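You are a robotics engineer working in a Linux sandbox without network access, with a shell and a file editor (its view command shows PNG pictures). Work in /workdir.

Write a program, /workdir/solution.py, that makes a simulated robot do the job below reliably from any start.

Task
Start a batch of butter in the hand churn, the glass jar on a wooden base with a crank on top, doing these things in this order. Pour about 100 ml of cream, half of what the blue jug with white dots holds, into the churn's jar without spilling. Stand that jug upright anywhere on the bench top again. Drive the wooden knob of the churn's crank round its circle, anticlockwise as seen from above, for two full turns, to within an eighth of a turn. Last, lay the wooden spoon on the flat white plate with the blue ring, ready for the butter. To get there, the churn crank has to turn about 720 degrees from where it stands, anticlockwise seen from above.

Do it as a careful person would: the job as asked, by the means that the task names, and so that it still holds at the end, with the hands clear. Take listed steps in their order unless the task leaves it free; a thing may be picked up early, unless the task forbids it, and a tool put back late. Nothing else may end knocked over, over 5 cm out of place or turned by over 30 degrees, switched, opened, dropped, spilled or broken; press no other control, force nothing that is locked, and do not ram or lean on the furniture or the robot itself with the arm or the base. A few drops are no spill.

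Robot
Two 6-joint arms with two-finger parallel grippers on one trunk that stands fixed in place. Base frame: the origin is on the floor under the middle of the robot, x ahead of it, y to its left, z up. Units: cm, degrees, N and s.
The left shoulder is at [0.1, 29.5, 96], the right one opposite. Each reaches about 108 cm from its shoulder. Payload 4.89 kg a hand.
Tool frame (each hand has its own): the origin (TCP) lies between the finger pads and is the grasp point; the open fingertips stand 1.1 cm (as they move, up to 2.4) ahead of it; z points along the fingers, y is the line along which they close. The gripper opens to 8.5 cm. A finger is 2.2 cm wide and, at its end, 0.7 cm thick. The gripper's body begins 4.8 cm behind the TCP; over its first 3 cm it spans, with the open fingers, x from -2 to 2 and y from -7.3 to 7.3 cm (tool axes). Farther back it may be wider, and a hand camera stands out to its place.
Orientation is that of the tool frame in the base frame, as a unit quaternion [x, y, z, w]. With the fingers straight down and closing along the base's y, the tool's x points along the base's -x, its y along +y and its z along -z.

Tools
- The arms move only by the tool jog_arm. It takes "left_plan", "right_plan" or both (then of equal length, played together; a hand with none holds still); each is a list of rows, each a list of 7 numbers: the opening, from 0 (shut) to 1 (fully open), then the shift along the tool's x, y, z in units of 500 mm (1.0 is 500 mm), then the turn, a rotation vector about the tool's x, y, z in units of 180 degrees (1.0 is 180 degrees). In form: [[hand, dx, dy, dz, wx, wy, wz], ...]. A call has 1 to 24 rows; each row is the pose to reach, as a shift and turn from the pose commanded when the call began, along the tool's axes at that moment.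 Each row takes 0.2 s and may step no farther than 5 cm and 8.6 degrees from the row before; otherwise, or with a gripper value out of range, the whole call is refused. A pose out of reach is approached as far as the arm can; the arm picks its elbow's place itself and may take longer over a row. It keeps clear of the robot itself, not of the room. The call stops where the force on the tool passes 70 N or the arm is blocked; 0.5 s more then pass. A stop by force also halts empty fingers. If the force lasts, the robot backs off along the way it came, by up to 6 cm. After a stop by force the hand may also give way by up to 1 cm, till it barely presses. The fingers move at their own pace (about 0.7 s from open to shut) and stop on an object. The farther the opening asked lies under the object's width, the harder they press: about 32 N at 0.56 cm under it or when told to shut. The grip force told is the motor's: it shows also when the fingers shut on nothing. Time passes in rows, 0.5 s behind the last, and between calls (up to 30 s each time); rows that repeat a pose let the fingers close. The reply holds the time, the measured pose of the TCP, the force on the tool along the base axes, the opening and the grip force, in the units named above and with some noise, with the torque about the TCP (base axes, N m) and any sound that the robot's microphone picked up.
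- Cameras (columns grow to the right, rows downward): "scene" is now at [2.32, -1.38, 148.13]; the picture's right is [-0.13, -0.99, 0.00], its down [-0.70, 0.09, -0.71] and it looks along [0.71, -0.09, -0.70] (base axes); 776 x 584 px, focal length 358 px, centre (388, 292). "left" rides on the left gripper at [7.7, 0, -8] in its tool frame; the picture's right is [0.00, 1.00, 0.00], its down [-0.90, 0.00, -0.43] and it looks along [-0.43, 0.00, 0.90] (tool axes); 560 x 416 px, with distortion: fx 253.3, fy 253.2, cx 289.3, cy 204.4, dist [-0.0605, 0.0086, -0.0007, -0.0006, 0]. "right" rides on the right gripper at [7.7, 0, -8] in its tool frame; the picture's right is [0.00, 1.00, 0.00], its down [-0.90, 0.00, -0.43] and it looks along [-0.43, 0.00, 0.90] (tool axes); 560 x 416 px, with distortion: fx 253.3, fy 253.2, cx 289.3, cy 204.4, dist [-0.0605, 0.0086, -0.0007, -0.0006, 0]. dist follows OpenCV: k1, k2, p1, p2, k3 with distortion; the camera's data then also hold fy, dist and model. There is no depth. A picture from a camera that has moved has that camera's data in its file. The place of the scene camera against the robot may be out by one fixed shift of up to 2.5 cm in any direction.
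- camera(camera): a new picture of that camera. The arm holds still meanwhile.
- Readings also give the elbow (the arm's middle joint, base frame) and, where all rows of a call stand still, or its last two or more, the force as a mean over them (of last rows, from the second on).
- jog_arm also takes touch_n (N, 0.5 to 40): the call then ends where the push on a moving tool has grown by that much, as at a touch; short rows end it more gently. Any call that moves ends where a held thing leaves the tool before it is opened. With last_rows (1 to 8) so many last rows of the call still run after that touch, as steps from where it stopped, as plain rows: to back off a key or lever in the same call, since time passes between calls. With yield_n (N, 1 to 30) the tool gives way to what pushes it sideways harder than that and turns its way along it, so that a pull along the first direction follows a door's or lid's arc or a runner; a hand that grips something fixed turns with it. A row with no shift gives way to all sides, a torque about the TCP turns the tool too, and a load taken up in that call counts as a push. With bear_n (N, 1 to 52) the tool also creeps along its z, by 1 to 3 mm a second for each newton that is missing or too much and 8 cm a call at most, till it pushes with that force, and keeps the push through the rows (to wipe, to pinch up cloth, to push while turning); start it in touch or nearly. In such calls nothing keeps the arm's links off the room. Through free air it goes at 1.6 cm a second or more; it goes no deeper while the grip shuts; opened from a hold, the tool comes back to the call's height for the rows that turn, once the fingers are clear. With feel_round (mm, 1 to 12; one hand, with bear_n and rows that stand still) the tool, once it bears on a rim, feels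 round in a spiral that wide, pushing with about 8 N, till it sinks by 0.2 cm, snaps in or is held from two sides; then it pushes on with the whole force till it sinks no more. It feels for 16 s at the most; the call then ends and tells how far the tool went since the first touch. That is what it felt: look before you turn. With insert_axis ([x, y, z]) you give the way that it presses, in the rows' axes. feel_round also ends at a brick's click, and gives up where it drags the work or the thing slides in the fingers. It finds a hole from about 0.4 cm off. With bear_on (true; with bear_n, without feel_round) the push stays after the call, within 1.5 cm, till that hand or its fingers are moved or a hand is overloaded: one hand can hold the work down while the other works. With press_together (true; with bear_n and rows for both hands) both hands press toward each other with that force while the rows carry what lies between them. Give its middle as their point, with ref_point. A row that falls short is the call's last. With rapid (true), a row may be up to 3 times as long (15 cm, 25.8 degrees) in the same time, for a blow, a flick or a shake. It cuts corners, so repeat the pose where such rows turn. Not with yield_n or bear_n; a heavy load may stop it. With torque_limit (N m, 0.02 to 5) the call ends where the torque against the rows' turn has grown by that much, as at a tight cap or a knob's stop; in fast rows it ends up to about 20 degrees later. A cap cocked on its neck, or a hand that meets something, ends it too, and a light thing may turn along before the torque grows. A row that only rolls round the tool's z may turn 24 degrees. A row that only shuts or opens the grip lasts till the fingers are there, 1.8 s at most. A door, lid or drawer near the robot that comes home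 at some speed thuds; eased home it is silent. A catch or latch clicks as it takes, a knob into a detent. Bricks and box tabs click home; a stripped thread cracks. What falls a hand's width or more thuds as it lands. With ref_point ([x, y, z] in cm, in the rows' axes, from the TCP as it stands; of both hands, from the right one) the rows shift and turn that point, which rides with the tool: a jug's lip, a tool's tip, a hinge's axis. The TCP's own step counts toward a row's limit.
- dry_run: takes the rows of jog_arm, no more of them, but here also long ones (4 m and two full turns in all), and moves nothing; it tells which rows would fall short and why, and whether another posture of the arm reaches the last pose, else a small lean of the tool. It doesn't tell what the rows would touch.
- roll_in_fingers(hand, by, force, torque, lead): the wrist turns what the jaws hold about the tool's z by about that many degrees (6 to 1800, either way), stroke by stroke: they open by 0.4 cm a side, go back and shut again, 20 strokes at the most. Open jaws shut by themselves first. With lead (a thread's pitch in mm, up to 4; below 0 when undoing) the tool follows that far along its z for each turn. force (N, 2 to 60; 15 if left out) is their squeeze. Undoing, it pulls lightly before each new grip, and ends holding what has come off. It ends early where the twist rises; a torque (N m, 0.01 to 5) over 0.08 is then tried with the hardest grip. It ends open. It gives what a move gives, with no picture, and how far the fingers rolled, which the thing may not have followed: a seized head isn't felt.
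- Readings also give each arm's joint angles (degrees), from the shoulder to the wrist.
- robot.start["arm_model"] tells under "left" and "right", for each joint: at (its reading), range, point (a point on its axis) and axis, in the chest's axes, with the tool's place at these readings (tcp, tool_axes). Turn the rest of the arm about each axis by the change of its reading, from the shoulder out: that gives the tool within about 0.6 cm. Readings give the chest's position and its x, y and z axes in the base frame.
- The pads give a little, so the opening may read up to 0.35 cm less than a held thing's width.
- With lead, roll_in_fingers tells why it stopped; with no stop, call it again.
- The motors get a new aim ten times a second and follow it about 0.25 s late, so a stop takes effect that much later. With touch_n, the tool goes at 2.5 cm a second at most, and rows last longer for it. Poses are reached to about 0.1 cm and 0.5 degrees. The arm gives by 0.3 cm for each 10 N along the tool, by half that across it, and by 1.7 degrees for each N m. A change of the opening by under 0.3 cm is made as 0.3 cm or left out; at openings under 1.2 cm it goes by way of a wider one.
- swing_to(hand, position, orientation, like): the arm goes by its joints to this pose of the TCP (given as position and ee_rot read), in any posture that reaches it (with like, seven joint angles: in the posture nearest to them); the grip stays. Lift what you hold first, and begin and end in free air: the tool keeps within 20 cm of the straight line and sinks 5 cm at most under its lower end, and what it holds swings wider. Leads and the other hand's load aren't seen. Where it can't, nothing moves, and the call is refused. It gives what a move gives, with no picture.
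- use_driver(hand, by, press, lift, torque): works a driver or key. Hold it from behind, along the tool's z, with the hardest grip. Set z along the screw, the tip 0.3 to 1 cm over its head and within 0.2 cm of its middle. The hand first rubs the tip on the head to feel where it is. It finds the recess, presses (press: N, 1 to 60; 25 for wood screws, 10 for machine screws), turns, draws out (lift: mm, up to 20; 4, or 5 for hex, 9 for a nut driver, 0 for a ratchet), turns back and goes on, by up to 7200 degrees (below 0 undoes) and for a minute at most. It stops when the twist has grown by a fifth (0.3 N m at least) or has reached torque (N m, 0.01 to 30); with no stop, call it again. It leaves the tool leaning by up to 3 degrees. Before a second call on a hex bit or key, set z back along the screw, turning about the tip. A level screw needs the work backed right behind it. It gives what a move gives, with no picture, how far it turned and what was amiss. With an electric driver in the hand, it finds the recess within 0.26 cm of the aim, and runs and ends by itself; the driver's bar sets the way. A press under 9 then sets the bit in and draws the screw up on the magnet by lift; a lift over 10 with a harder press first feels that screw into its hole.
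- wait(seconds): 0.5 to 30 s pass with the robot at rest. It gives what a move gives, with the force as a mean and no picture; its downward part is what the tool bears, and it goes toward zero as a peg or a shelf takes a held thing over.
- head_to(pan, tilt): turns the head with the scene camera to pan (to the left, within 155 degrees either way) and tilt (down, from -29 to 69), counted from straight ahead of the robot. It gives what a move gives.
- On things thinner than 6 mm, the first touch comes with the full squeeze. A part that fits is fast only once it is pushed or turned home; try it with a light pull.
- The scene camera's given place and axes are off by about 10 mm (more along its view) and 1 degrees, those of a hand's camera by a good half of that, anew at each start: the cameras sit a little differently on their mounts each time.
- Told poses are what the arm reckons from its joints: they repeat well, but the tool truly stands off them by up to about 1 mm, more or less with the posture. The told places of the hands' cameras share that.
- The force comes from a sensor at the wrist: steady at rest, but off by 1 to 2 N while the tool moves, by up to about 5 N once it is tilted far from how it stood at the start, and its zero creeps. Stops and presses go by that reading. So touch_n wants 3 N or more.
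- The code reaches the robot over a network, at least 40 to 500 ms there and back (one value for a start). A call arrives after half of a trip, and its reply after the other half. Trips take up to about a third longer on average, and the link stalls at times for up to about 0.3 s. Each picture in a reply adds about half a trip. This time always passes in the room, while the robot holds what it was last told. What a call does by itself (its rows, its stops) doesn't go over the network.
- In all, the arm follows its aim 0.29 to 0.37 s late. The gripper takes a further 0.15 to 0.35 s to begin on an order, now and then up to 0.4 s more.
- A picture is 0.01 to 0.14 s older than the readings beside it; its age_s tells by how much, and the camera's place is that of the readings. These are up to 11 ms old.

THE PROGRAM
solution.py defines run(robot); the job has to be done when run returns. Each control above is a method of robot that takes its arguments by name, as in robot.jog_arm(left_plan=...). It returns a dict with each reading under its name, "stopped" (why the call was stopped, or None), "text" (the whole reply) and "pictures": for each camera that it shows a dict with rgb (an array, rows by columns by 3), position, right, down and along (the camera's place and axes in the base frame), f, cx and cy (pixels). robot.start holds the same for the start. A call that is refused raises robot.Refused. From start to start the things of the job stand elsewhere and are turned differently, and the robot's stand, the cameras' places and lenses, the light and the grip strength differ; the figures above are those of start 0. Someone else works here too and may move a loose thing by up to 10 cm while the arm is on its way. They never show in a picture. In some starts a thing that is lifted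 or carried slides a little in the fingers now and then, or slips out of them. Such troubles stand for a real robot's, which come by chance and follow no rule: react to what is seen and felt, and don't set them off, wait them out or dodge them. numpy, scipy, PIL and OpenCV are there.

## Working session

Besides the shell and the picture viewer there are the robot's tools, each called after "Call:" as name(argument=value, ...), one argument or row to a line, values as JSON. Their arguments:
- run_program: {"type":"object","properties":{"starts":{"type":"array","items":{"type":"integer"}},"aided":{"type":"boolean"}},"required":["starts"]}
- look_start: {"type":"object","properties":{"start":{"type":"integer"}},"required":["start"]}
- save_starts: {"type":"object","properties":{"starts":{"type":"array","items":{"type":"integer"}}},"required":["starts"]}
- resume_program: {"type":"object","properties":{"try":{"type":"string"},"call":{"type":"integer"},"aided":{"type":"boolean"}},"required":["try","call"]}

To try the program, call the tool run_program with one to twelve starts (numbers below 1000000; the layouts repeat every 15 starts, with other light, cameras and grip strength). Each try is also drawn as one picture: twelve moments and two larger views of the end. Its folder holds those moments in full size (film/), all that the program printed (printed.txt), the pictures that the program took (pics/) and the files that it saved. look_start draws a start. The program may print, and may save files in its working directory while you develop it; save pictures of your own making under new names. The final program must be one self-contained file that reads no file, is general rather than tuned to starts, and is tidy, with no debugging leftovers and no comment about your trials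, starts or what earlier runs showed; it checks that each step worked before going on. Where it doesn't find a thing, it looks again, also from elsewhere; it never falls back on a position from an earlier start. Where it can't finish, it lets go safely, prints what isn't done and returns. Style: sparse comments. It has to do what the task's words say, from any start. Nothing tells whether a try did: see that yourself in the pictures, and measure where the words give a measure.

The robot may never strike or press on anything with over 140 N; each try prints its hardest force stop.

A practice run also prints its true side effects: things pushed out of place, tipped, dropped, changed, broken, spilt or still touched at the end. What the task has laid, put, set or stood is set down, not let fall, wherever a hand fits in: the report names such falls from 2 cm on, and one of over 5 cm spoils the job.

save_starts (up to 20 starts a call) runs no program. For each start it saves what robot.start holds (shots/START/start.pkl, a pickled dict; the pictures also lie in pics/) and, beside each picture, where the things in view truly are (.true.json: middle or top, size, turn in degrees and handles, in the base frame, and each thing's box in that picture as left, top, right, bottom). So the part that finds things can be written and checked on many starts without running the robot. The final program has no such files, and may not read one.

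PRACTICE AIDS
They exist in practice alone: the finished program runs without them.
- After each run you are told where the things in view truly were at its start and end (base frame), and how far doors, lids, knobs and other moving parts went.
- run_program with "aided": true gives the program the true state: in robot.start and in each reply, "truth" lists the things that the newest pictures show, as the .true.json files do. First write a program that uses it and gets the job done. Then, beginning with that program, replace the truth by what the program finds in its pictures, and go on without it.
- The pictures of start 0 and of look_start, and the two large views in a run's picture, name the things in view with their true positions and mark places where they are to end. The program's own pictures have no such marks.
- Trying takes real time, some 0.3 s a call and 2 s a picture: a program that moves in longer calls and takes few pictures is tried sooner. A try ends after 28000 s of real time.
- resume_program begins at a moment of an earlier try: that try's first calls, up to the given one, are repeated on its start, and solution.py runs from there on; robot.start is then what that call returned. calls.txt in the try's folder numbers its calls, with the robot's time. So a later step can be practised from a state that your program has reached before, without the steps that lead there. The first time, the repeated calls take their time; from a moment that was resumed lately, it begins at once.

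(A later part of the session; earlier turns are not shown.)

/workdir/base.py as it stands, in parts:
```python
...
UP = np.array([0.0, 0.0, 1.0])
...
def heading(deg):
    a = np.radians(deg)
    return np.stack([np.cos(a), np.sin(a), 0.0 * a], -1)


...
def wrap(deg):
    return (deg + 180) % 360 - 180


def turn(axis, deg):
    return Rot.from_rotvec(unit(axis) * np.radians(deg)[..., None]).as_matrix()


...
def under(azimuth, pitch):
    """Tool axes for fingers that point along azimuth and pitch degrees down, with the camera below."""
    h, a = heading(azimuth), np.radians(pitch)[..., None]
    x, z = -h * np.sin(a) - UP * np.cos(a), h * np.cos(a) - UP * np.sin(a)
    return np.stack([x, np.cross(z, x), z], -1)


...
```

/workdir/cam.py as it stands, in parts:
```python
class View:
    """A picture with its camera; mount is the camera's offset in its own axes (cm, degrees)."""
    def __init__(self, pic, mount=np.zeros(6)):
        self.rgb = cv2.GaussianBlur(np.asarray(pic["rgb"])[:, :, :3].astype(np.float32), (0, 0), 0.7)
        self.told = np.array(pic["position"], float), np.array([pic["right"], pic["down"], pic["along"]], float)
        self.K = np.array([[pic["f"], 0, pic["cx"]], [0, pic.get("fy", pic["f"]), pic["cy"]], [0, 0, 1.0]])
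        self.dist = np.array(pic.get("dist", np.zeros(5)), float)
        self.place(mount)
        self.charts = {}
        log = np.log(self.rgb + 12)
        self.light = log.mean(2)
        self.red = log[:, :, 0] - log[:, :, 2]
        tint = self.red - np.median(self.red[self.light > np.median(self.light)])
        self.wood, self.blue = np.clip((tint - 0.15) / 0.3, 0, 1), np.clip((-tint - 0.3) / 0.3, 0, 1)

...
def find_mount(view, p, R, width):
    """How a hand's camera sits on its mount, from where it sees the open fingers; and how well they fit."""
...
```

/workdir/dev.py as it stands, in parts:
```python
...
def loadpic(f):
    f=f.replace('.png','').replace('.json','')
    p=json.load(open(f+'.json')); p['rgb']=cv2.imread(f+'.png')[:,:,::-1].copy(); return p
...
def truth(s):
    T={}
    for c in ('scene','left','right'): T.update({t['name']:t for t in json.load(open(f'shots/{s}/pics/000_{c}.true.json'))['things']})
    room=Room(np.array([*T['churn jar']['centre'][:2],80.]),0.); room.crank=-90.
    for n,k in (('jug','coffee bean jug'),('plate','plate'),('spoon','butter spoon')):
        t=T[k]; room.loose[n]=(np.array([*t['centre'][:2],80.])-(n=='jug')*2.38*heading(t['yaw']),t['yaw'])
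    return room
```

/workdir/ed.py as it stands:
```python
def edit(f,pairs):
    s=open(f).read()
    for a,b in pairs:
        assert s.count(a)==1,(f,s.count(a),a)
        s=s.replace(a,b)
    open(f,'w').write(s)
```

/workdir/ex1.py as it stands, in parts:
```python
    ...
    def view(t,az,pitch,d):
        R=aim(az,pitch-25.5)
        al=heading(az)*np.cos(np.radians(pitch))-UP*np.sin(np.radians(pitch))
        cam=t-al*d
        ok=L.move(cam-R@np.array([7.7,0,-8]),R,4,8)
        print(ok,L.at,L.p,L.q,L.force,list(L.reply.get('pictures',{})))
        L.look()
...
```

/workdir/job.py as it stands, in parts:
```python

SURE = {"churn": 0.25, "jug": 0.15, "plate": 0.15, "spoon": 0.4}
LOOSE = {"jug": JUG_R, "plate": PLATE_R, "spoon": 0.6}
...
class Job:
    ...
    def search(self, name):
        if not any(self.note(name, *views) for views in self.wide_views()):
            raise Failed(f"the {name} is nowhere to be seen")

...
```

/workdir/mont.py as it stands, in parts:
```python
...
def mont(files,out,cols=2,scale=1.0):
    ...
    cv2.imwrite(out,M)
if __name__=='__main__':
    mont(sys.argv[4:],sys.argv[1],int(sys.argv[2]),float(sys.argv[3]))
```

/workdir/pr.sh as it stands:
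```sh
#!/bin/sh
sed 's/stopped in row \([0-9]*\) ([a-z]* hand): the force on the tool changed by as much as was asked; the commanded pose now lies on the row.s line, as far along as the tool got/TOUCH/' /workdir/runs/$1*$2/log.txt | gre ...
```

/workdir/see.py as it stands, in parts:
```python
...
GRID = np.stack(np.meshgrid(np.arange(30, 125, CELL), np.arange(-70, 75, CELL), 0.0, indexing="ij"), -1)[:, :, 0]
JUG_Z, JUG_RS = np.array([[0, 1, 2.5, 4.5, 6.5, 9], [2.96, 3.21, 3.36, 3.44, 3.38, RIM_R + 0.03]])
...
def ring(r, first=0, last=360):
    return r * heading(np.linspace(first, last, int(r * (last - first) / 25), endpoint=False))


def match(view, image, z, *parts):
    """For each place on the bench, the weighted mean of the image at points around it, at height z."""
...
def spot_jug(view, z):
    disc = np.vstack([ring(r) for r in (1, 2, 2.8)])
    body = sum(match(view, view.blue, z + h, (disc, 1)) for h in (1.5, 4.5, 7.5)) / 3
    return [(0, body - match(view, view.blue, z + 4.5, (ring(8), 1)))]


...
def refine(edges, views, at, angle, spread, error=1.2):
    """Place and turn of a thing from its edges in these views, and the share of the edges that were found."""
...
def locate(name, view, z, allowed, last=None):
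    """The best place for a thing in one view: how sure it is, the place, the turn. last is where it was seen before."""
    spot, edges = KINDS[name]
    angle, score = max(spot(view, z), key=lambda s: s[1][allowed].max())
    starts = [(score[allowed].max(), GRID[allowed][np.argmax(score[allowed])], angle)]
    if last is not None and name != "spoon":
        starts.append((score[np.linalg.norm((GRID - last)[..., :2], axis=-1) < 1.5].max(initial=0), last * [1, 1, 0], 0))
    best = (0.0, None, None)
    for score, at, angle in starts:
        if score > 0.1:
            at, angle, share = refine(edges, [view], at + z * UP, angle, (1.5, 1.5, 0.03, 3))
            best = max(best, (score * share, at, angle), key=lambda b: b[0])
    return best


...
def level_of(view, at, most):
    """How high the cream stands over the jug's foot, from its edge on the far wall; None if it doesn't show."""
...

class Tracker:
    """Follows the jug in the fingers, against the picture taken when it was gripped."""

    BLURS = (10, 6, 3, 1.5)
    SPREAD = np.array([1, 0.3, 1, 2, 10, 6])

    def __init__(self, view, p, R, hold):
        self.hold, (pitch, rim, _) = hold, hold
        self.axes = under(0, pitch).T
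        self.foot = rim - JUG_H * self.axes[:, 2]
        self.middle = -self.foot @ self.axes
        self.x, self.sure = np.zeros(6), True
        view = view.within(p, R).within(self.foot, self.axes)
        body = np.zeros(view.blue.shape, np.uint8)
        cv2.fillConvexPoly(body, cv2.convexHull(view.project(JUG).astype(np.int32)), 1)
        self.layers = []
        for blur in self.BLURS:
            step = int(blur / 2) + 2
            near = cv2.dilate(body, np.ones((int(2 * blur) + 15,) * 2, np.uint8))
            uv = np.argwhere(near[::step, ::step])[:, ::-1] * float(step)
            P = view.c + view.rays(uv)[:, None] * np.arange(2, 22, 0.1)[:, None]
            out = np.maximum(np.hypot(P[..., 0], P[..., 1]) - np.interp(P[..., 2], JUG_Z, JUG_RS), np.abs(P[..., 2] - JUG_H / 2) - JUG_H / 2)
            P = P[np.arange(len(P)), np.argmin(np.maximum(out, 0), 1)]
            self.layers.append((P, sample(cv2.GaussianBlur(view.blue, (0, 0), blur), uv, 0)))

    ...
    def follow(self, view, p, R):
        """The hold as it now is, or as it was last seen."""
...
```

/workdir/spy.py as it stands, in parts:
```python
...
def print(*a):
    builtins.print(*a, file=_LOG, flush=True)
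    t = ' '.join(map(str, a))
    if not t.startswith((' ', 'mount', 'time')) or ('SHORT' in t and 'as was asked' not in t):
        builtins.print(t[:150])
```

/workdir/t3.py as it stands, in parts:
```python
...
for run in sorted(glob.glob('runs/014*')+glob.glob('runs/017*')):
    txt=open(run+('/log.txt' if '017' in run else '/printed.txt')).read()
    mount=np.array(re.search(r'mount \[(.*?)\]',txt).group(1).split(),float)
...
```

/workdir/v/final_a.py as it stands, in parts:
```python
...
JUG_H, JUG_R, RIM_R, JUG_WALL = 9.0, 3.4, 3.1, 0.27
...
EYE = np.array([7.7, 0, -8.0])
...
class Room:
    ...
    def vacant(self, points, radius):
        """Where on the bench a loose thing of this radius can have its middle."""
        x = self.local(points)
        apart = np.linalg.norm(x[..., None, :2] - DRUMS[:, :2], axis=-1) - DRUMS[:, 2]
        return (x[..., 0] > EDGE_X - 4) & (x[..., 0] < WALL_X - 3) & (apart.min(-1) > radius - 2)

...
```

```bash
cd /workdir && ./pr.sh 021 _start60 | grep -v -E "see (plate|spoon|churn)" | cut -c1-190 | head -64; echo ======; ./pr.sh 021 _start69 | grep -v -E "see (plate|spoon|churn)" | cut -c1-190 | head -34; echo ===; ./pr.sh 021 _start68 | grep -E "leg|knob|hold|level|pour"| cut -c1-150
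```

```text
mount [-0.49 -0.21  0.27 -0.01  0.22  0.52] 0.8913043478260869
mount [ 0.45  0.   -0.92  0.03 -0.56 -0.24] 0.8695652173913043
  see jug [0.49 0.39 0.63] [81.29 28.45 80.  ] -0.44536010798223924 ERR [0.33 0.45] -155.4 z 80.0 tilt 0
  crank -89.62621919215897 0.975 TRUE now 0.0
time 6.8
  see jug [0.23] [81.03 28.06 79.94] -0.426677262936475 ERR [0.08 0.07] -155.4 z 80.0 tilt 0
  level score 0.44
  level 5.938244430500113 201.67241057425434 ERR [0.08 0.07] -2.0 z 80.0 tilt 0
  see jug [0.32] [80.9  28.   79.99] -0.5791294965444713 ERR [-0.05  0.01] -155.6 z 80.0 tilt 0
  see jug [0.33] [80.81 28.06 80.  ] 1.4659258656604197 ERR [-0.15  0.07] -153.5 z 80.0 tilt 0
  see jug [0.27] [80.78 28.02 79.99] 1.3710934357417521 ERR [-0.18  0.03] -153.6 z 80.0 tilt 0
  gripped 7.0 [ 0.69 -0.45 -0.06] (68.0, array([-1.3 ,  0.  , -2.82]), 173.0) TRUE rim [-1.44 -0.08 -2.74] tilt 0 handle 175
  hold 7.0 [-0.03  0.   -0.03 -0.05  0.06 -0.2 ] 1.0 TRUE rim [-1.42  0.01 -2.75] tilt 0 handle 175
  pour (-45, -60, array([90.17, 12.99, 98.3 ])) 47.24902640856783 73.00795932170429
  hold 6.84 [-0.06 -0.08 -0.1  -1.96 -1.46  5.61] 0.74 TRUE rim [-1.38 -0.02 -2.61] tilt 1 handle 179
  hold 6.84 [-0.05 -0.09 -0.11 -2.3  -2.12  5.39] 0.76 TRUE rim [ 0.39  2.1  -3.47] tilt 32 handle 189
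  pour (-45, -60, array([90.17, 12.99, 98.3 ])) 47.24902640856783 73.00795932170429
  hold 6.84 [-0.14 -0.02 -0.07 -1.88 -1.47  6.15] 0.75 TRUE rim [-1.27 -0.01 -2.78] tilt 1 handle 179
  hold 6.84 [-0.12 -0.09 -0.19 -1.47 -7.72  5.15] 0.57 TRUE rim [ 0.65  2.06 -3.29] tilt 30 handle 188
  pour (-45, -60, array([89.17, 12.99, 98.3 ])) 47.24902640856783 73.00795932170429
  hold 6.84 [ -0.19  -0.13  -0.31  -1.91 -10.23   6.64] 0.56 TRUE rim [-0.86 -0.01 -2.81] tilt 1 handle 180
  pour (-45, -60, array([89.17, 12.99, 98.3 ])) 47.24902640856783 73.00795932170429
  hold 6.84 [-0.22 -0.07 -0.14 -1.57 -7.15  5.33] 0.55 TRUE rim [-0.64  0.04 -2.97] tilt 4 handle 180
  pour (-45, -60, array([89.17, 12.99, 98.3 ])) 47.24902640856783 73.00795932170429
  hold 6.84 [ -0.15  -0.1   -0.32  -1.98 -10.45   6.8 ] 0.55 TRUE rim [-0.9  -0.   -2.71] tilt 1 handle 180
  hold 6.84 [ -0.15  -0.1   -0.32  -1.98 -10.45   6.8 ] 0.55 TRUE rim [-0.9  -0.   -2.71] tilt 1 handle 180
  hold 6.84 [-0.19  0.   -0.15 -1.46 -6.42  6.17] 0.61 TRUE rim [-0.65  0.01 -2.94] tilt 4 handle 180
  hold 6.84 [-0.17  0.02 -0.17 -1.61 -6.43  6.39] 0.61 TRUE rim [-0.97 -0.03 -2.7 ] tilt 0 handle 180
  stood TOUCH [-0.01  0.02  0.14] [ 0.6 -0.7 -2.2]
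  hold 6.84 [-0.14 -0.01 -0.15 -1.46 -7.35  6.27] 0.6 TRUE rim [-0.89 -0.   -2.69] tilt 0 handle 180
  lowest 80.06334314365704
  see jug [0.24] [81.   27.91 79.95] -1.0839741272677244 ERR [0.07 0.09] -154.1 z 80.0 tilt 0
  see jug [0.32] [80.89 27.9  79.98] 0.06218861776164131 ERR [-0.03  0.08] -152.9 z 80.0 tilt 0
  see jug [0.34] [80.82 27.91 79.96] -0.9494967275604012 ERR [-0.1   0.09] -153.9 z 80.0 tilt 0
  see jug [0.26] [80.71 27.92 79.99] 9.72778927875833 ERR [-0.21  0.1 ] -143.3 z 80.0 tilt 0
  gripped 7.03 [0.67 0.06 0.29] (68.0, array([-1.3 ,  0.  , -2.82]), 173.0) TRUE rim [-1.4  -0.04 -2.81] tilt 0 handle 173
  hold 7.03 [ 0.01  0.03 -0.05  0.07 -0.04 -0.26] 0.99 TRUE rim [-1.38 -0.09 -2.75] tilt 1 handle 173
  pour (-45, -60, array([90.17, 12.99, 98.3 ])) 47.24902640856783 73.00795932170429
  hold 6.91 [-0.09 -0.05 -0.13 -1.38 -1.09  3.98] 0.8 TRUE rim [-1.31 -0.03 -2.69] tilt 1 handle 177
  hold 6.91 [-0.04 -0.07 -0.11 -1.61 -1.58  4.24] 0.81 TRUE rim [ 0.39  2.17 -3.62] tilt 33 handle 187
  hold 6.91 [-0.08 -0.06 -0.12 -1.12 -1.3   4.08] 0.73 TRUE rim [-1.32 -0.   -2.72] tilt 1 handle 177
  hold 6.91 [-0.02 -0.01 -0.12 -0.89 -1.06  3.68] 0.76 TRUE rim [-1.34 -0.04 -2.75] tilt 1 handle 177
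  stood TOUCH [-0.02 -0.06  0.09] [ 0.3 -0.3 -1.6]
  hold 6.91 [-0.    0.03 -0.11 -0.8  -0.04  3.78] 0.78 TRUE rim [-1.35  0.04 -2.7 ] tilt 1 handle 177
  lowest 79.93058501010123
  see jug [0.25] [80.98 27.84 79.95] -0.5676504432832381 ERR [0.09 0.07] -157.6 z 80.0 tilt 0
  level score 0.32
  level 3.5426788937093603 109.44313740781037 ERR [0.09 0.07] -1.0 z 80.0 tilt 0
92 ml of 202 ml poured
time 126.5
  crank -89.68812780991682 0.825 TRUE now -0.0
  crank -90.39661177083548 0.8 TRUE now -0.0
  knob (-20, 42) 2.64 [ 0.51 -1.93 -0.16] [-0.04 -0.06  0.05]
  leg 145 2.64 [ 4.1 -3.2 -0.8] [ 0.09 -0.03 -0.06] TRUE now 142.1
  leg 282 2.68 [ 1.   4.4 -0.5] [ 0.02  0.2  -0.08] TRUE now 285.5
  leg 431 2.64 [ 1.6 -5.1 -0.4] [ 0.06 -0.18 -0.08] TRUE now 430.9
  leg 580 2.68 [ 0.4  9.  -0.6] [-0.01  0.47 -0.07] TRUE now 572.4
  leg 719 2.64 [-1.2 -5.2 -0.7] [-0.01 -0.22 -0.09] TRUE now 718.1
  crank -92.06303414489409 0.95 TRUE now 718.1
crank turned by 718 degrees
time 194.7
  see jug [0.45] [80.78 27.87 79.97] 2.288324810722413 ERR [-0.11  0.1 ] -154.7 z 80.0 tilt 0
spoon 32.1 cm from the middle of the plate
  spoon plan right (1, array([ 62.34,   8.16,  82.26, -10.97,  90.  ]))
======
mount [-0.06 -0.09 -0.53  0.14 -0.29 -0.57] 0.9021739130434783
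mount [ 0.02  0.1   0.92 -0.12  0.03 -0.33] 0.9021739130434783
  see jug [0.39 0.42 0.43] [84.06 34.58 80.  ] 0.44925489416405306 ERR [-0.27  0.28] 144.4 z 80.0 tilt 0
  crank -89.08224349869884 0.925 TRUE now 0.0
time 6.9
  see jug [0.27] [84.27 34.29 79.96] 2.1436145402293483 ERR [-0.06 -0.  ] 146.1 z 80.0 tilt 0
  level score 0.63
  level 5.750348904327573 194.43843281661154 ERR [-0.06 -0.  ] 3.0 z 80.0 tilt 0
  see jug [0.39] [84.27 34.29 79.96] 0.2321450026030254 ERR [-0.06 -0.01] 144.2 z 80.0 tilt 0
  see jug [0.39] [84.24 34.3  79.96] 1.391730647292917 ERR [-0.09 -0.  ] 145.4 z 80.0 tilt 0
  see jug [0.28] [84.26 34.43 79.99] 1.5214800636133745 ERR [-0.07  0.13] 145.5 z 80.0 tilt 0
  gripped 7.18 [-0.78 -0.01 -1.34] (68.0, array([-1.3 , -0.  , -2.82]), 199.0) TRUE rim [-1.33 -0.04 -2.74] tilt 0 handle -164
  hold 7.18 [-0.04 -0.   -0.02  0.01 -0.14 -0.08] 0.99 TRUE rim [-1.31  0.04 -2.73] tilt 0 handle -164
  pour (-45, -60, array([89.85, 12.9 , 98.3 ])) 48.9476354107256 73.92998295525068
  SHORT left 32.2 stopped in row 10 (left hand): the held thing left the tool; the commanded pose is now the measured one [81.54 26.86 96.9 ] [ 90.58  16.02 104.2 ] 39.562538418225074 [ 0.  
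the jug slipped out of the fingers
  see jug [0.19] [85.44 29.34 79.98] -1.4416763601879725 ERR [-0.15 -0.02] 162.6 z 80.0 tilt 0
  see jug [0.2] [85.52 29.29 79.98] -0.8763146405510178 ERR [-0.07 -0.07] 163.1 z 80.0 tilt 0
  see jug [0.32] [85.6  29.29 79.96] 1.1044997483388164 ERR [ 0.01 -0.07] 165.1 z 80.0 tilt 0
  see jug [0.4] [85.54 29.33 80.  ] -3.450347429072357 ERR [-0.04 -0.03] 160.5 z 80.0 tilt 0
  see jug [0.26] [85.44 29.32 80.  ] -2.2856202774159757 ERR [-0.15 -0.04] 161.7 z 80.0 tilt 0
  gripped 7.1 [-0.52  0.54 -0.45] (68.0, array([-1.3 ,  0.  , -2.82]), 205.0) TRUE rim [-1.51  0.04 -2.81] tilt 0 handle -154
  hold 7.1 [0.01 0.01 0.02 0.05 0.03 0.11] 0.99 TRUE rim [-1.49  0.04 -2.89] tilt 1 handle -154
  pour (-45, -60, array([89.85, 12.9 , 98.3 ])) 48.9476354107256 73.92998295525068
  hold 7.03 [-0.05 -0.04 -0.03 -0.29 -1.16  2.59] 0.94 TRUE rim [-1.47 -0.04 -2.67] tilt 1 handle 209
  hold 7.03 [-0.07 -0.09 -0.01 -0.18 -1.47  2.69] 0.95 TRUE rim [ 0.52  1.95 -3.07] tilt 34 handle 217
  hold 7.03 [-0.07 -0.06 -0.05 -0.38 -1.32  2.27] 0.86 TRUE rim [-1.47  0.02 -2.68] tilt 2 handle 209
  hold 6.96 [-0.17 -0.04 -0.14 -0.34 -2.03  6.79] 0.85 TRUE rim [-1.26 -0.05 -2.64] tilt 2 handle -148
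  hold 6.96 [-0.13 -0.01 -0.12 -0.39 -2.02  6.81] 0.85 TRUE rim [-1.18  0.02 -2.85] tilt 0 handle -148
  stood TOUCH [ 0.04 -0.03 -0.08] [-0.7  0.6  0.1]
  hold 6.96 [-0.13 -0.   -0.16 -0.42 -1.74  7.18] 0.85 TRUE rim [-1.24 -0.07 -2.8 ] tilt 0 handle -148
  lowest 79.86574456599445
  see jug [0.24] [85.8  29.25 79.96] -1.509823954746755 ERR [-0.01  0.05] 156.5 z 80.0 tilt 0
  level score 0.42
===
  level score 0.68
  level 5.9030749049745666 200.3183838415208 ERR [0.05 0.11] 0.0 z 80.0 tilt 0
  hold 7.0 [ 0.01 -0.01 -0.02 -0.03 -0.23  0.15] 0.99 TRUE rim [-1.28 -0.03 -2.75] tilt 0 handle 174
  pour (-45, -60, array([85.12, 13.09, 98.3 ])) 47.57397823389387 73.18019735671926
  hold 7.0 [-0.02 -0.04 -0.02 -0.77 -0.12 -0.34] 0.93 TRUE rim [-1.33 -0.03 -2.79] tilt 0 handle 175
  hold 7.0 [ 0.02 -0.06  0.   -0.64 -0.53 -0.05] 0.94 TRUE rim [ 0.45  2.13 -3.62] tilt 33 handle 185
  hold 6.83 [ 0.   -0.04 -0.12 -0.9  -4.15  7.18] 0.59 TRUE rim [-1.35  0.01 -2.43] tilt 4 handle 181
  hold 6.83 [ 0.   -0.02 -0.14 -1.   -4.01  6.37] 0.62 TRUE rim [-1.12 -0.05 -2.62] tilt 0 handle 181
  hold 6.83 [ 0.02 -0.02 -0.1  -0.78 -5.09  6.2 ] 0.63 TRUE rim [-1.06 -0.03 -2.66] tilt 0 handle 180
  level score 0.79
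  level 3.6189689388693917 112.38030414647157 ERR [0.12 0.04] 1.0 z 80.0 tilt 0
88 ml of 200 ml poured
  knob (-20, 42) 2.63 [ 0.64 -3.95 -0.12] [-0.01 -0.18  0.01]
  leg 147 2.63 [ 0.7 -5.7 -0.2] [-0.05  0.11 -0.03] TRUE now 146.2
  leg 281 2.69 [-0.4  1.7  0.2] [-0.03  0.29  0.  ] TRUE now 283.1
  leg 434 2.63 [ 0.1 -4.2  0.1] [ 0.03  0.13 -0.06] TRUE now 433.2
  leg 581 2.69 [ 10.2 -12.7  -0.2] [ 0.27 -0.15  0.01] TRUE now 575.1
  leg 719 2.63 [ -3.5 -14.1  -0.1] [-0.17 -0.38 -0.02] TRUE now 715.3
```

```bash
cd /workdir && ls runs/021_start60/pics | grep left.png | head -22 | tr '\n' ' '; python - <<'EOF'
from dev import *
fs=sorted(glob.glob('runs/021_start60/pics/*_left.png'))
mont([fs[6],fs[8],fs[10],fs[12]],'v/a.png',2,1.0)
print(fs[6],fs[8],fs[10],fs[12])
EOF
```

```text
000_left.png 004_left.png 006_left.png 008_left.png 011_left.png 013_left.png 016_left.png 019_left.png 022_left.png 024_left.png 028_left.png 030_left.png 034_left.png 036_left.png 039_left.png 040_left.png 042_left.png 045_left.png 049_left.png 054_left.png 056_left.png 059_left.png runs/021_start60/pics/016_left.png runs/021_start60/pics/022_left.png runs/021_start60/pics/028_left.png runs/021_start60/pics/034_left.png
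```

View /workdir/v/a.png

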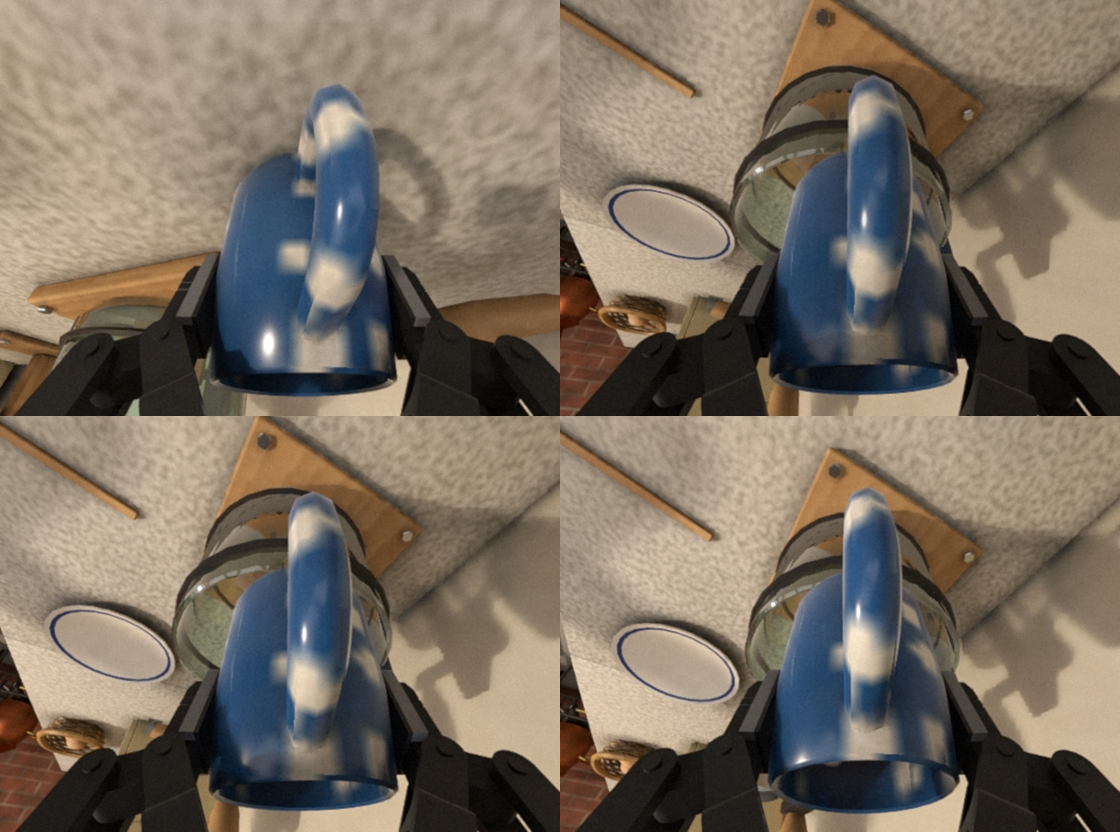

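```bash
cd /workdir && ls runs/021_start60/pics | head -8; cat > t6.py <<'EOF'
from dev import *
import re,sys
CAM=np.array([[0,1,0],[-0.9,0,-0.43],[-0.43,0,0.9]])
def tool(pic):
    R=np.array([pic['right'],pic['down'],pic['along']])
    a=np.radians(25.5); C=np.array([[0,1,0],[-np.cos(a),0,-np.sin(a)],[-np.sin(a),0,np.cos(a)]])
    Rt=R.T@C
    return np.array(pic['position'])-Rt@EYE,Rt
def episodes():
    for run in sorted(glob.glob('runs/018_*')+glob.glob('runs/021_*')):
        L=open(run+'/log.txt').read().split('\n')
        mount=np.array(re.search(r'\[(.*)\]',L[0]).group(1).split(),float)
        fs=sorted(glob.glob(run+'/pics/*_left.png'))
        pics=[loadpic(f) for f in fs]; T=[tool(p) for p in pics]
        k=0; eps=[]
        for i,l in enumerate(L):
            if l.startswith('  gripped'):
                m=re.search(r'\(([\d.]+), array\(\[(.*)\]\), (-?[\d.]+)\)',l)
                hold=(float(m.group(1)),np.array(m.group(2).split(','),float),float(m.group(3)))
                while not(T[k][0][2]<86.6 and T[k+1][0][2]<86.6 and np.linalg.norm(T[k][0]-T[k+1][0])<0.6): k+=1
                k+=1; eps.append((run,mount,hold,(pics[k],T[k]),[]))
            elif l.startswith('  hold'):
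                k+=1
                if abs(T[k][1][2,1])>0.62: k+=1
                m=re.search(r'TRUE rim \[(.*)\] tilt (\d+)',l)
                eps[-1][4].append((pics[k],T[k],np.array(m.group(1).split(),float),int(m.group(2))))
        yield from eps
def evaluate(Tr,show=False):
    rows=[]
    for run,mount,hold,(pic,(p,R)),seq in EPS:
        t=Tr(View(pic,mount),p,R,hold); first=None
        for pic,(p,R),rim,tilt in seq:
            h=t.follow(View(pic,mount),p,R)
            if first is None: first=rim-h[1]
            pitch=np.degrees(np.arctan2(-R[2,2],np.hypot(*R[:2,2])))
            ok=tilt<=1
            rows.append((abs(wrap(hold[2]-180))<45,t.agreement,np.linalg.norm(rim-h[1]-first) if ok else np.nan,abs(pitch-h[0]) if ok else np.nan))
            if show and run[-2:] in show: print(run[5:],t.x,round(t.agreement,2),np.round(rows[-1][2:],2))
    r=np.array(rows)
    for g in (1,0):
        q=r[r[:,0]==g]; print(Tr.__name__,'facing' if g else 'away',len(q),'agree',np.percentile(q[:,1],[0,10,50]),'rim',np.nanpercentile(q[:,2],[50,90,100]),'pitch',np.nanpercentile(q[:,3],[50,90,100]))
EPS=list(episodes())
src=open('see.py').read(); src=src[src.index('class Tracker'):]
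def variant(name,pairs):
    s=src.replace('class Tracker','class '+name)
    for a,b in pairs:
        assert a in s,a
        s=s.replace(a,b)
    exec(s,globals()); return globals()[name]
OLD='''            P = P[np.arange(len(P)), np.argmin(np.maximum(out, 0), 1)]
'''
TOR='''            Q = P @ turn(UP, hold[2])
            loop = np.hypot(np.hypot(Q[..., 0] - 5.0, Q[..., 2] - 5.25) - 2.55, Q[..., 1])
'''
if __name__=='__main__':
    evaluate(Tracker)
    for r in (0.7,1.0):
        evaluate(variant('Torus%d'%(r*10),[(OLD,TOR+f'            out = np.minimum(out, loop - {r})\n'+OLD)]))
    for r in (1.0,1.3):
        evaluate(variant('Mask%d'%(r*10),[(OLD,TOR+f'''            first = np.argmin(np.maximum(out, 0), 1)
            bare = np.minimum.accumulate(loop, 1)[np.arange(len(P)), first] > {r}
            P, uv = P[np.arange(len(P)), first][bare], uv[bare]
''')]))
EOF
time python t6.py
```

```text
000_left.json
000_left.png
000_right.json
000_right.png
000_scene.json
000_scene.png
004_left.json
004_left.png
Tracker facing 64 agree [0.54 0.59 0.85] rim [0.09 0.19 0.27] pitch [ 0.59  4.15 11.37]
Tracker away 37 agree [0.65 0.68 0.92] rim [0.14 0.47 1.01] pitch [ 0.8   7.   16.53]
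Torus7 facing 64 agree [0.71 0.73 0.86] rim [0.08 0.16 0.27] pitch [ 0.45  3.69 11.04]
Torus7 away 37 agree [0.62 0.66 0.92] rim [0.14 0.41 0.89] pitch [ 0.78  7.   16.49]
Torus10 facing 64 agree [0.67 0.73 0.85] rim [0.09 0.17 0.24] pitch [ 0.52  3.21 10.63]
Torus10 away 37 agree [0.62 0.66 0.92] rim [0.14 0.37 0.88] pitch [ 0.78  7.   16.51]
Mask10 facing 64 agree [0.71 0.77 0.86] rim [0.09 0.18 0.26] pitch [ 0.46  4.15 11.42]
Mask10 away 37 agree [0.65 0.68 0.92] rim [0.14 0.47 1.01] pitch [ 0.8   7.   16.53]
Mask13 facing 64 agree [0.68 0.74 0.85] rim [0.11 0.35 0.59] pitch [ 0.75  7.51 11.57]
Mask13 away 37 agree [0.65 0.68 0.92] rim [0.14 0.47 1.01] pitch [ 0.8   7.   16.53]
real	1m37.572s
user	1m32.492s
sys	0m5.081s
```

```bash
cd /workdir && cat > t7.py <<'EOF'
from t6 import *
T=variant('Torus8',[(OLD,TOR+f'            out = np.minimum(out, loop - 0.8)\n'+OLD)])
for run,mount,hold,(pic,(p,R)),seq in EPS:
    t=T(View(pic,mount),p,R,hold); out=[]
    for pic,(p,R),rim,tilt in seq:
        h=t.follow(View(pic,mount),p,R)
        est=np.degrees(np.arccos((R@under(0,h[0]).T)[2,2]))
        out.append((round(est),tilt,round(t.agreement,2),round(t.x[4]),round(t.x[0],1)))
    print(run[5:],hold[0],hold[2],' '.join(f'{a}/{b}' for a,b,*_ in out),'|',min(o[2] for o in out) if out else '',[o[3:] for o in out][-1:])
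EOF
python t7.py | sed 's/np.float64//g'
```

```text
/workdir/t7.py:7: RuntimeWarning: invalid value encountered in arccos
  est=np.degrees(np.arccos((R@under(0,h[0]).T)[2,2]))
Traceback (most recent call last):
  File "/workdir/t7.py", line 8, in <module>
    out.append((round(est),tilt,round(t.agreement,2),round(t.x[4]),round(t.x[0],1)))
                ~~~~~^^^^^
ValueError: cannot convert float NaN to integer
```

```bash
cd /workdir && sed -i 's/np.arccos((R@under(0,h\[0\]).T)\[2,2\])/np.arccos(min(1,(R@under(0,h[0]).T)[2,2]))/' t7.py && python t7.py | sed 's/np.float64//g'
```

```text
018_start10 68.0 201.0 0/0 2/2 0/0 34/34 42/0 0/2 1/1 | 0.78 [(-3, (-0.3))]
018_start11 40.0 49.0 1/0 3/1 1/3 35/36 43/3 0/1 1/0 | 0.62 [(-3, (-1.0))]
018_start12 68.0 202.0 0/0 1/1 34/34 40/2 2/0 1/0 | 0.8 [(-2, (0.0))]
018_start13 40.0 29.0 1/0 0/0 34/34 41/1 1/1 2/0 | 0.91 [(2, (0.1))]
018_start14 68.0 204.0 1/0 1/0 35/35 42/1 1/1 2/0 0/0 | 0.87 [(-2, (-0.2))]
018_start5 40.0 49.0 1/1 1/0 32/32 40/2 2/1 1/1 | 0.88 [(-1, (-0.2))]
021_start60 68.0 173.0 0/0 1/1 32/32 1/1 31/30 2/1 5/4 1/1 1/1 5/4 1/0 1/0 | 0.72 [(-6, (-0.2))]
021_start60 68.0 173.0 1/1 0/1 33/33 41/1 1/1 0/1 | 0.81 [(-1, (-0.1))]
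021_start65 40.0 49.0 1/1 0/0 33/33 41/0 1/0 0/0 | 0.91 [(1, (0.0))]
021_start68 68.0 174.0 0/0 1/0 33/33 38/4 3/0 1/0 | 0.7 [(-3, (-0.0))]
021_start69 68.0 199.0 0/0 | 0.99 [(0, (-0.0))]
021_start69 68.0 205.0 0/1 1/1 34/34 41/2 1/2 2/0 0/0 | 0.85 [(-2, (-0.1))]
021_start70 68.0 201.0 0/0 2/2 32/32 39/3 4/0 1/0 | 0.73 [(-4, (-0.3))]
021_start71 40.0 49.0 0/0 2/0 34/34 41/0 2/0 0/0 | 0.86 [(0, (-0.0))]
021_start72 68.0 202.0 0/1 1/0 33/34 41/1 0/0 1/0 | 0.81 [(0, (-0.0))]
021_start73 40.0 32.0 1/1 1/0 33/33 41/0 1/0 1/0 | 0.92 [(1, (-0.0))]
```

```bash
cd /workdir && python - <<'EOF'
from ed import edit
edit('see.py',[('''            out = np.maximum(np.hypot(P[..., 0], P[..., 1]) - np.interp(P[..., 2], JUG_Z, JUG_RS), np.abs(P[..., 2] - JUG_H / 2) - JUG_H / 2)
            P = P[np.arange(len(P)), np.argmin(np.maximum(out, 0), 1)]
''','''            P = P[np.arange(len(P)), np.argmin(off_jug(P @ turn(UP, handle)), 1)]
'''),
('''        self.hold, (pitch, rim, _) = hold, hold
''','''        pitch, rim, handle = self.hold = hold
'''),
('''class Tracker:''','''def off_jug(points):
    """About how far points lie outside a jug that stands at the origin with its handle along x."""
    x, y, z = np.moveaxis(points, -1, 0)
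    body = np.maximum(np.hypot(x, y) - np.interp(z, JUG_Z, JUG_RS), np.abs(z - JUG_H / 2) - JUG_H / 2)
    handle = np.hypot(np.hypot(x - 5.0, z - 5.25) - 2.55, y) - 0.8
    return np.maximum(np.minimum(body, handle), 0)


class Tracker:''')])
EOF
cat > t8.py <<'EOF'
from t6 import *
evaluate(Tracker)
for run in ('021_start69','020_start61','017_start5'):
    fs=sorted(glob.glob(f'runs/{run}/pics/*_left.png'))
    p0=loadpic(fs[0]); p,R=tool(p0); mount,_=find_mount(View(p0),p,R,8.53)
    for f in fs[2:16]:
        pic=loadpic(f); v=View(pic,mount); p,R=tool(pic)
        if 78<np.degrees(np.arcsin(-R[2,2])) and p[2]>97:
            sure,at,_=locate('jug',v,80.,np.ones(GRID.shape[:2],bool))
            if at is not None: print(f,round(sure,2),at,level_of(v,at,6.2))
EOF
python t8.py
```

```text
Tracker facing 64 agree [0.7  0.73 0.86] rim [0.09 0.16 0.26] pitch [ 0.52  3.56 10.89]
Tracker away 37 agree [0.62 0.66 0.92] rim [0.14 0.39 0.89] pitch [ 0.79  7.   16.5 ]
  level score 0.63
runs/021_start69/pics/006_left.png 0.24 [84.16 34.31 79.96] 5.775381632286071
  level score 0.33
runs/021_start69/pics/027_left.png 0.19 [85.32 29.37 79.97] 6.149612941277953
  level score 0.2
runs/021_start69/pics/029_left.png 0.2 [85.4  29.3  79.97] 6.137727764241185
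  level score 0.88
runs/020_start61/pics/006_left.png 0.27 [67.55 30.37 79.97] 5.974960002606106
  level score 0.03
runs/020_start61/pics/027_left.png 0.18 [65.78 29.24 79.96] None
  level score 0.7
runs/017_start5/pics/006_left.png 0.24 [84.37 23.37 79.96] 6.030342758051045
  level score 0.04
runs/017_start5/pics/024_left.png 0.21 [83.49 22.06 79.98] None
```

```bash
cd /workdir && cat > t9.py <<'EOF'
from t6 import tool
from dev import *
rows=[]
for run in sorted(glob.glob('runs/018_*')+glob.glob('runs/02[01]_*')):
    fs=sorted(glob.glob(run+'/pics/*_left.png'))
    p0=loadpic(fs[0]); p,R=tool(p0); mount,_=find_mount(View(p0),p,R,8.53)
    out=[]
    for f in fs[2:22]:
        pic=loadpic(f); p,R=tool(pic)
        if 78<np.degrees(np.arcsin(-R[2,2])) and 97<p[2]<108:
            v=View(pic,mount)
            sc=spot_jug(v,80.)[0][1]; at=GRID.reshape(-1,3)[sc.argmax()]
            at2,_,share=refine(jug_edges,[v],at+80*UP,0,(1.5,1.5,.03,3))
            out.append(f'{sc.max():.2f}*{share:.2f}({np.linalg.norm((at2-at)[:2]):.1f})')
    print(run[5:],*out)
EOF
sed -i 's/^EPS=list(episodes())/EPS=list(episodes()) if sys.argv[0] in ("t6.py","t7.py","t8.py") else None/' t6.py; python t9.py
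```

```text
018_start10 0.32*0.75(0.7) 0.36*0.71(0.8) 0.04*0.18(2.9)
018_start11 0.33*0.68(0.7) 0.36*0.64(0.7) 0.13*0.18(3.1)
018_start12 0.36*0.20(1.0) 0.40*0.71(0.7) 0.75*0.51(1.4)
018_start13 0.37*0.67(0.5) 0.43*0.58(0.6) 0.83*0.61(1.6)
018_start14 0.37*0.70(0.8) 0.43*0.66(2.0) 0.71*0.66(1.0)
018_start5 0.32*0.71(0.2) 0.42*0.68(0.4) 0.70*0.64(1.3)
020_start60 0.33*0.66(0.6) 0.38*0.55(0.6)
020_start61 0.37*0.74(0.7) 0.31*0.58(0.7) 0.45*0.68(0.4)
020_start62 0.39*0.70(1.6) 0.42*0.68(0.6) 0.53*0.72(0.6)
020_start63 0.32*0.64(0.9) 0.33*0.71(1.0) 0.69*0.59(1.0) 0.08*0.14(3.4)
020_start64 0.38*0.68(0.6) 0.41*0.66(0.7) 0.20*0.86(1.2) 0.10*0.00(0.0)
020_start65 0.32*0.82(0.3) 0.41*0.86(0.3) 0.70*0.71(0.9) 0.70*0.68(1.0) 0.70*0.67(0.9)
020_start66 0.34*0.71(0.1) 0.45*0.63(0.3) 0.66*0.63(0.6) 0.65*0.59(0.5) 0.65*0.32(1.1)
020_start67 0.32*0.78(0.6) 0.36*0.76(0.2) 0.68*0.50(0.6)
021_start60 0.33*0.70(0.6) 0.77*0.25(1.4) 0.35*0.63(0.5)
021_start65 0.32*0.70(0.3) 0.41*0.78(0.4) 0.70*0.64(0.9)
021_start68 0.38*0.21(0.8) 0.42*0.70(1.3) 0.79*0.53(0.8)
021_start69 0.36*0.68(1.0) 0.41*0.45(1.3) 0.30*0.68(1.0)
021_start70 0.31*0.59(0.8) 0.33*0.63(1.0) 0.04*0.05(4.2) 0.04*0.08(4.5)
021_start71 0.34*0.76(1.0) 0.35*0.78(0.7) 0.18*0.17(2.7)
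021_start72 0.35*0.75(2.0) 0.41*0.71(0.6) 0.74*0.53(1.5)
021_start73 0.36*0.57(0.1) 0.40*0.50(0.2) 0.80*0.58(1.4)/workdir/t9.py:10: RuntimeWarning: invalid value encountered in arcsin
  if 78<np.degrees(np.arcsin(-R[2,2])) and 97<p[2]<108:
```

```bash
cd /workdir && python - <<'EOF'
from ed import edit
edit('see.py',[('''    return [(0, body - match(view, view.blue, z + 4.5, (ring(8), 1)))]
''','''    return [(0, np.sqrt(np.maximum(body - match(view, view.blue, z + 4.5, (ring(8), 1)), 0)))]
'''),
('''    starts = [(score[allowed].max(), GRID[allowed][np.argmax(score[allowed])], angle)]
''','''    peak = GRID[allowed][np.argmax(score[allowed])]
    nudges = np.vstack([np.zeros(3), 1.2 * heading(np.arange(0, 360, 90))])[:5 if name == "jug" else 1]
    starts = [(score[allowed].max(), peak + nudge, angle) for nudge in nudges]
''')])
edit('job.py',[('"jug": 0.15','"jug": 0.22')])
EOF
cat > t9.py <<'EOF'
from t6 import tool
from dev import *
import time
rows=[]
for run in sorted(glob.glob('runs/018_*')+glob.glob('runs/02[01]_*')):
    s=int(run.split('start')[1])%15; room=truth(s); true=room.loose['jug'][0]; ok=room.vacant(GRID,JUG_R)
    fs=sorted(glob.glob(run+'/pics/*_left.png'))
    p0=loadpic(fs[0]); p,R=tool(p0); mount,_=find_mount(View(p0),p,R,8.53)
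    out=[]
    for k,f in enumerate(fs):
        pic=loadpic(f); p,R=tool(pic)
        if k<6 or k>=len(fs)-9:
            v=View(pic,mount); t=time.time()
            sure,at,_=locate('jug',v,80.,ok)
            if sure>0.08:
                e=np.linalg.norm((at-true)[:2]); rows.append((sure,e))
                out.append(f'{sure:.2f}'+(f'({e:.1f})' if e>0.8 else ''))
            else: out.append('-')
    print(run[5:],*out,round(time.time()-t,2))
EOF
python t9.py
```

```text
018_start10 0.50 - 0.42 0.49 0.48 0.18(3.8) 0.09(34.6) 0.37(101.9) 0.14(4.2) 0.42 0.43 - 0.15(58.5) - - 0.06
018_start11 0.42 - 0.39 0.53 0.48 0.32 0.39 - 0.13(54.6) - - - - - 0.08(50.4) 0.07
018_start12 0.62(0.8) 0.45 0.46 0.57 0.48 0.44 0.15(23.2) 0.38(53.2) 0.26(2.4) 0.48 0.45 - 0.11(34.4) - 0.46 0.06
018_start13 0.55 - 0.41 0.52 0.33(6.3) 0.38 0.40 - 0.13(38.5) - 0.56 0.40 0.15 - - 0.06
018_start14 0.60 - 0.43 0.49 0.49 0.35 0.16(39.2) 0.23(37.4) 0.20(31.0) 0.16(6.4) 0.43 - 0.10(40.5) - 0.60 0.06
018_start5 0.53 0.43 0.45 0.56 0.51 0.33 0.47 - - - 0.55 0.42 0.26 - - 0.06
020_start60 0.61 0.29 0.40 0.42 0.46 0.18(4.9) 0.23(11.0) 0.37 0.36 - 0.15(33.7) - - - 0.50 0.06
020_start61 0.71 - 0.49 0.58 0.60 0.39 0.48(2.0) - 0.13(38.1) - 0.67(2.0) 0.12(2.3) - - - 0.06
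020_start62 0.66 - 0.45 0.58 0.51 0.13(23.8) 0.17(41.4) 0.11(52.1) 0.20(4.0) 0.15(47.8) 0.45 - 0.15(53.7) - 0.53 0.07
020_start63 0.51 0.55 0.39 0.50 0.57 0.41 0.41 - 0.15(28.2) - 0.50 0.53 - - - 0.06
020_start64 0.48 - 0.44 0.55 0.46 0.49(55.0) 0.42 - 0.12(57.8) - 0.38 0.25 - - - 0.06
020_start65 0.58 0.39 0.47 0.58 0.53 0.34 0.43 0.58 0.43 0.58 0.45 0.57 0.48 0.57 0.45 0.06
020_start66 0.52 - 0.43 0.57 0.53 0.31 0.57 0.40 - 0.53 0.26 0.28 - - - 0.06
020_start67 0.37 - 0.45 0.41 0.40 0.18(7.6) 0.16(40.1) 0.20(25.8) 0.16(20.2) 0.29 0.46 - 0.14(43.0) - 0.42 0.07
021_start60 0.61 0.29 0.41 0.43 0.45 0.10(7.9) 0.14(34.9) 0.19(32.4) 0.12(0.9) 0.42 0.38 - 0.15(33.6) - 0.53 0.06
021_start65 0.58 0.39 0.41 0.56 0.52 0.19(11.5) 0.49 - - - 0.56 0.46 0.13(19.0) - - 0.07
021_start68 0.67 - 0.44 0.45 0.49 0.40 0.45 - 0.15(42.8) - 0.48 0.23 - - 0.09(39.6) 0.06
021_start69 0.52(0.9) 0.46 0.43 0.55 0.55 0.35 0.17(41.9) 0.11(15.0) 0.14(24.6) 0.37(5.2) 0.38(5.2) - 0.15(35.0) - 0.09(5.1) 0.07
021_start70 0.51 - 0.34 0.48 0.46 0.44 - - - - - - - - - 0.07
021_start71 0.49 - 0.46 0.53 0.46 0.35 0.49 - 0.16(53.7) - - - - - - 0.07
021_start72 0.61 0.49 0.44 0.56 0.57 0.42 0.46 - 0.15(35.4) - 0.50 0.13 - - - 0.06
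021_start73 0.56 - 0.37 0.45 0.31(6.2) 0.35 0.35 - 0.13(37.9) - 0.53 0.44 0.14 - - 0.06
```

```bash
cd /workdir && python - <<'EOF'
from ed import edit
edit('see.py',[('''    return [(0, np.sqrt(np.maximum(body - match(view, view.blue, z + 4.5, (ring(8), 1)), 0)))]
''','''    return [(0, body - match(view, view.blue, z + 4.5, (ring(8), 1)))]
''')])
edit('job.py',[('"jug": 0.22','"jug": 0.15')])
EOF
cat > t9.py <<'EOF'
from t6 import tool
from dev import *
rng=np.random.default_rng(0)
good={k:[] for k in (2,3,4,5)}; bad={k:[] for k in (2,3,4,5)}
for run in sorted(glob.glob('runs/018_*')+glob.glob('runs/02[01]_*')):
    s=int(run.split('start')[1])%15; room=truth(s); true=room.loose['jug'][0]
    fs=sorted(glob.glob(run+'/pics/*_left.png'))
    p0=loadpic(fs[0]); p,R=tool(p0); mount,_=find_mount(View(p0),p,R,8.53)
    for k in (2,3,4,5):
        v=View(loadpic(fs[k]),mount)
        for d in (0.3,0.5):
            at=true+d*heading(rng.uniform(0,360)); f,_,share=refine(jug_edges,[v],at,0,(1.5,1.5,.03,3)); good[k].append((share,np.linalg.norm((f-true)[:2])))
        for d in (2,2.5,3,4,5,6,8,10):
            at=true+d*heading(rng.uniform(0,360)); f,_,share=refine(jug_edges,[v],at,0,(1.5,1.5,.03,3))
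            if np.linalg.norm(f-at)<1.2: bad[k].append((share,d))
for k in good:
    g=np.array(good[k]); b=np.array(bad[k]); print(k,np.percentile(g[:,0],[0,5,50]),np.percentile(g[:,1],[50,95,100]),'bad',len(b),b[np.argsort(-b[:,0])[:4]].tolist())
EOF
python t9.py
```

```text
2 [0.59 0.59 0.71] [0.12 0.18 0.29] bad 93 [[0.18421052631578946, 2.5], [0.17105263157894737, 4.0], [0.17105263157894737, 3.0], [0.15789473684210525, 2.0]]
3 [0.5  0.55 0.66] [0.13 0.31 0.32] bad 83 [[0.2631578947368421, 2.0], [0.21052631578947367, 5.0], [0.19736842105263158, 8.0], [0.18421052631578946, 2.5]]
4 [0.54 0.57 0.63] [0.15 0.34 0.34] bad 91 [[0.2236842105263158, 2.5], [0.21052631578947367, 3.0], [0.21052631578947367, 5.0], [0.21052631578947367, 3.0]]
5 [0.37 0.38 0.47] [0.18 0.3  0.33] bad 103 [[0.3684210526315789, 2.5], [0.2894736842105263, 3.0], [0.27631578947368424, 2.0], [0.2631578947368421, 4.0]]
```

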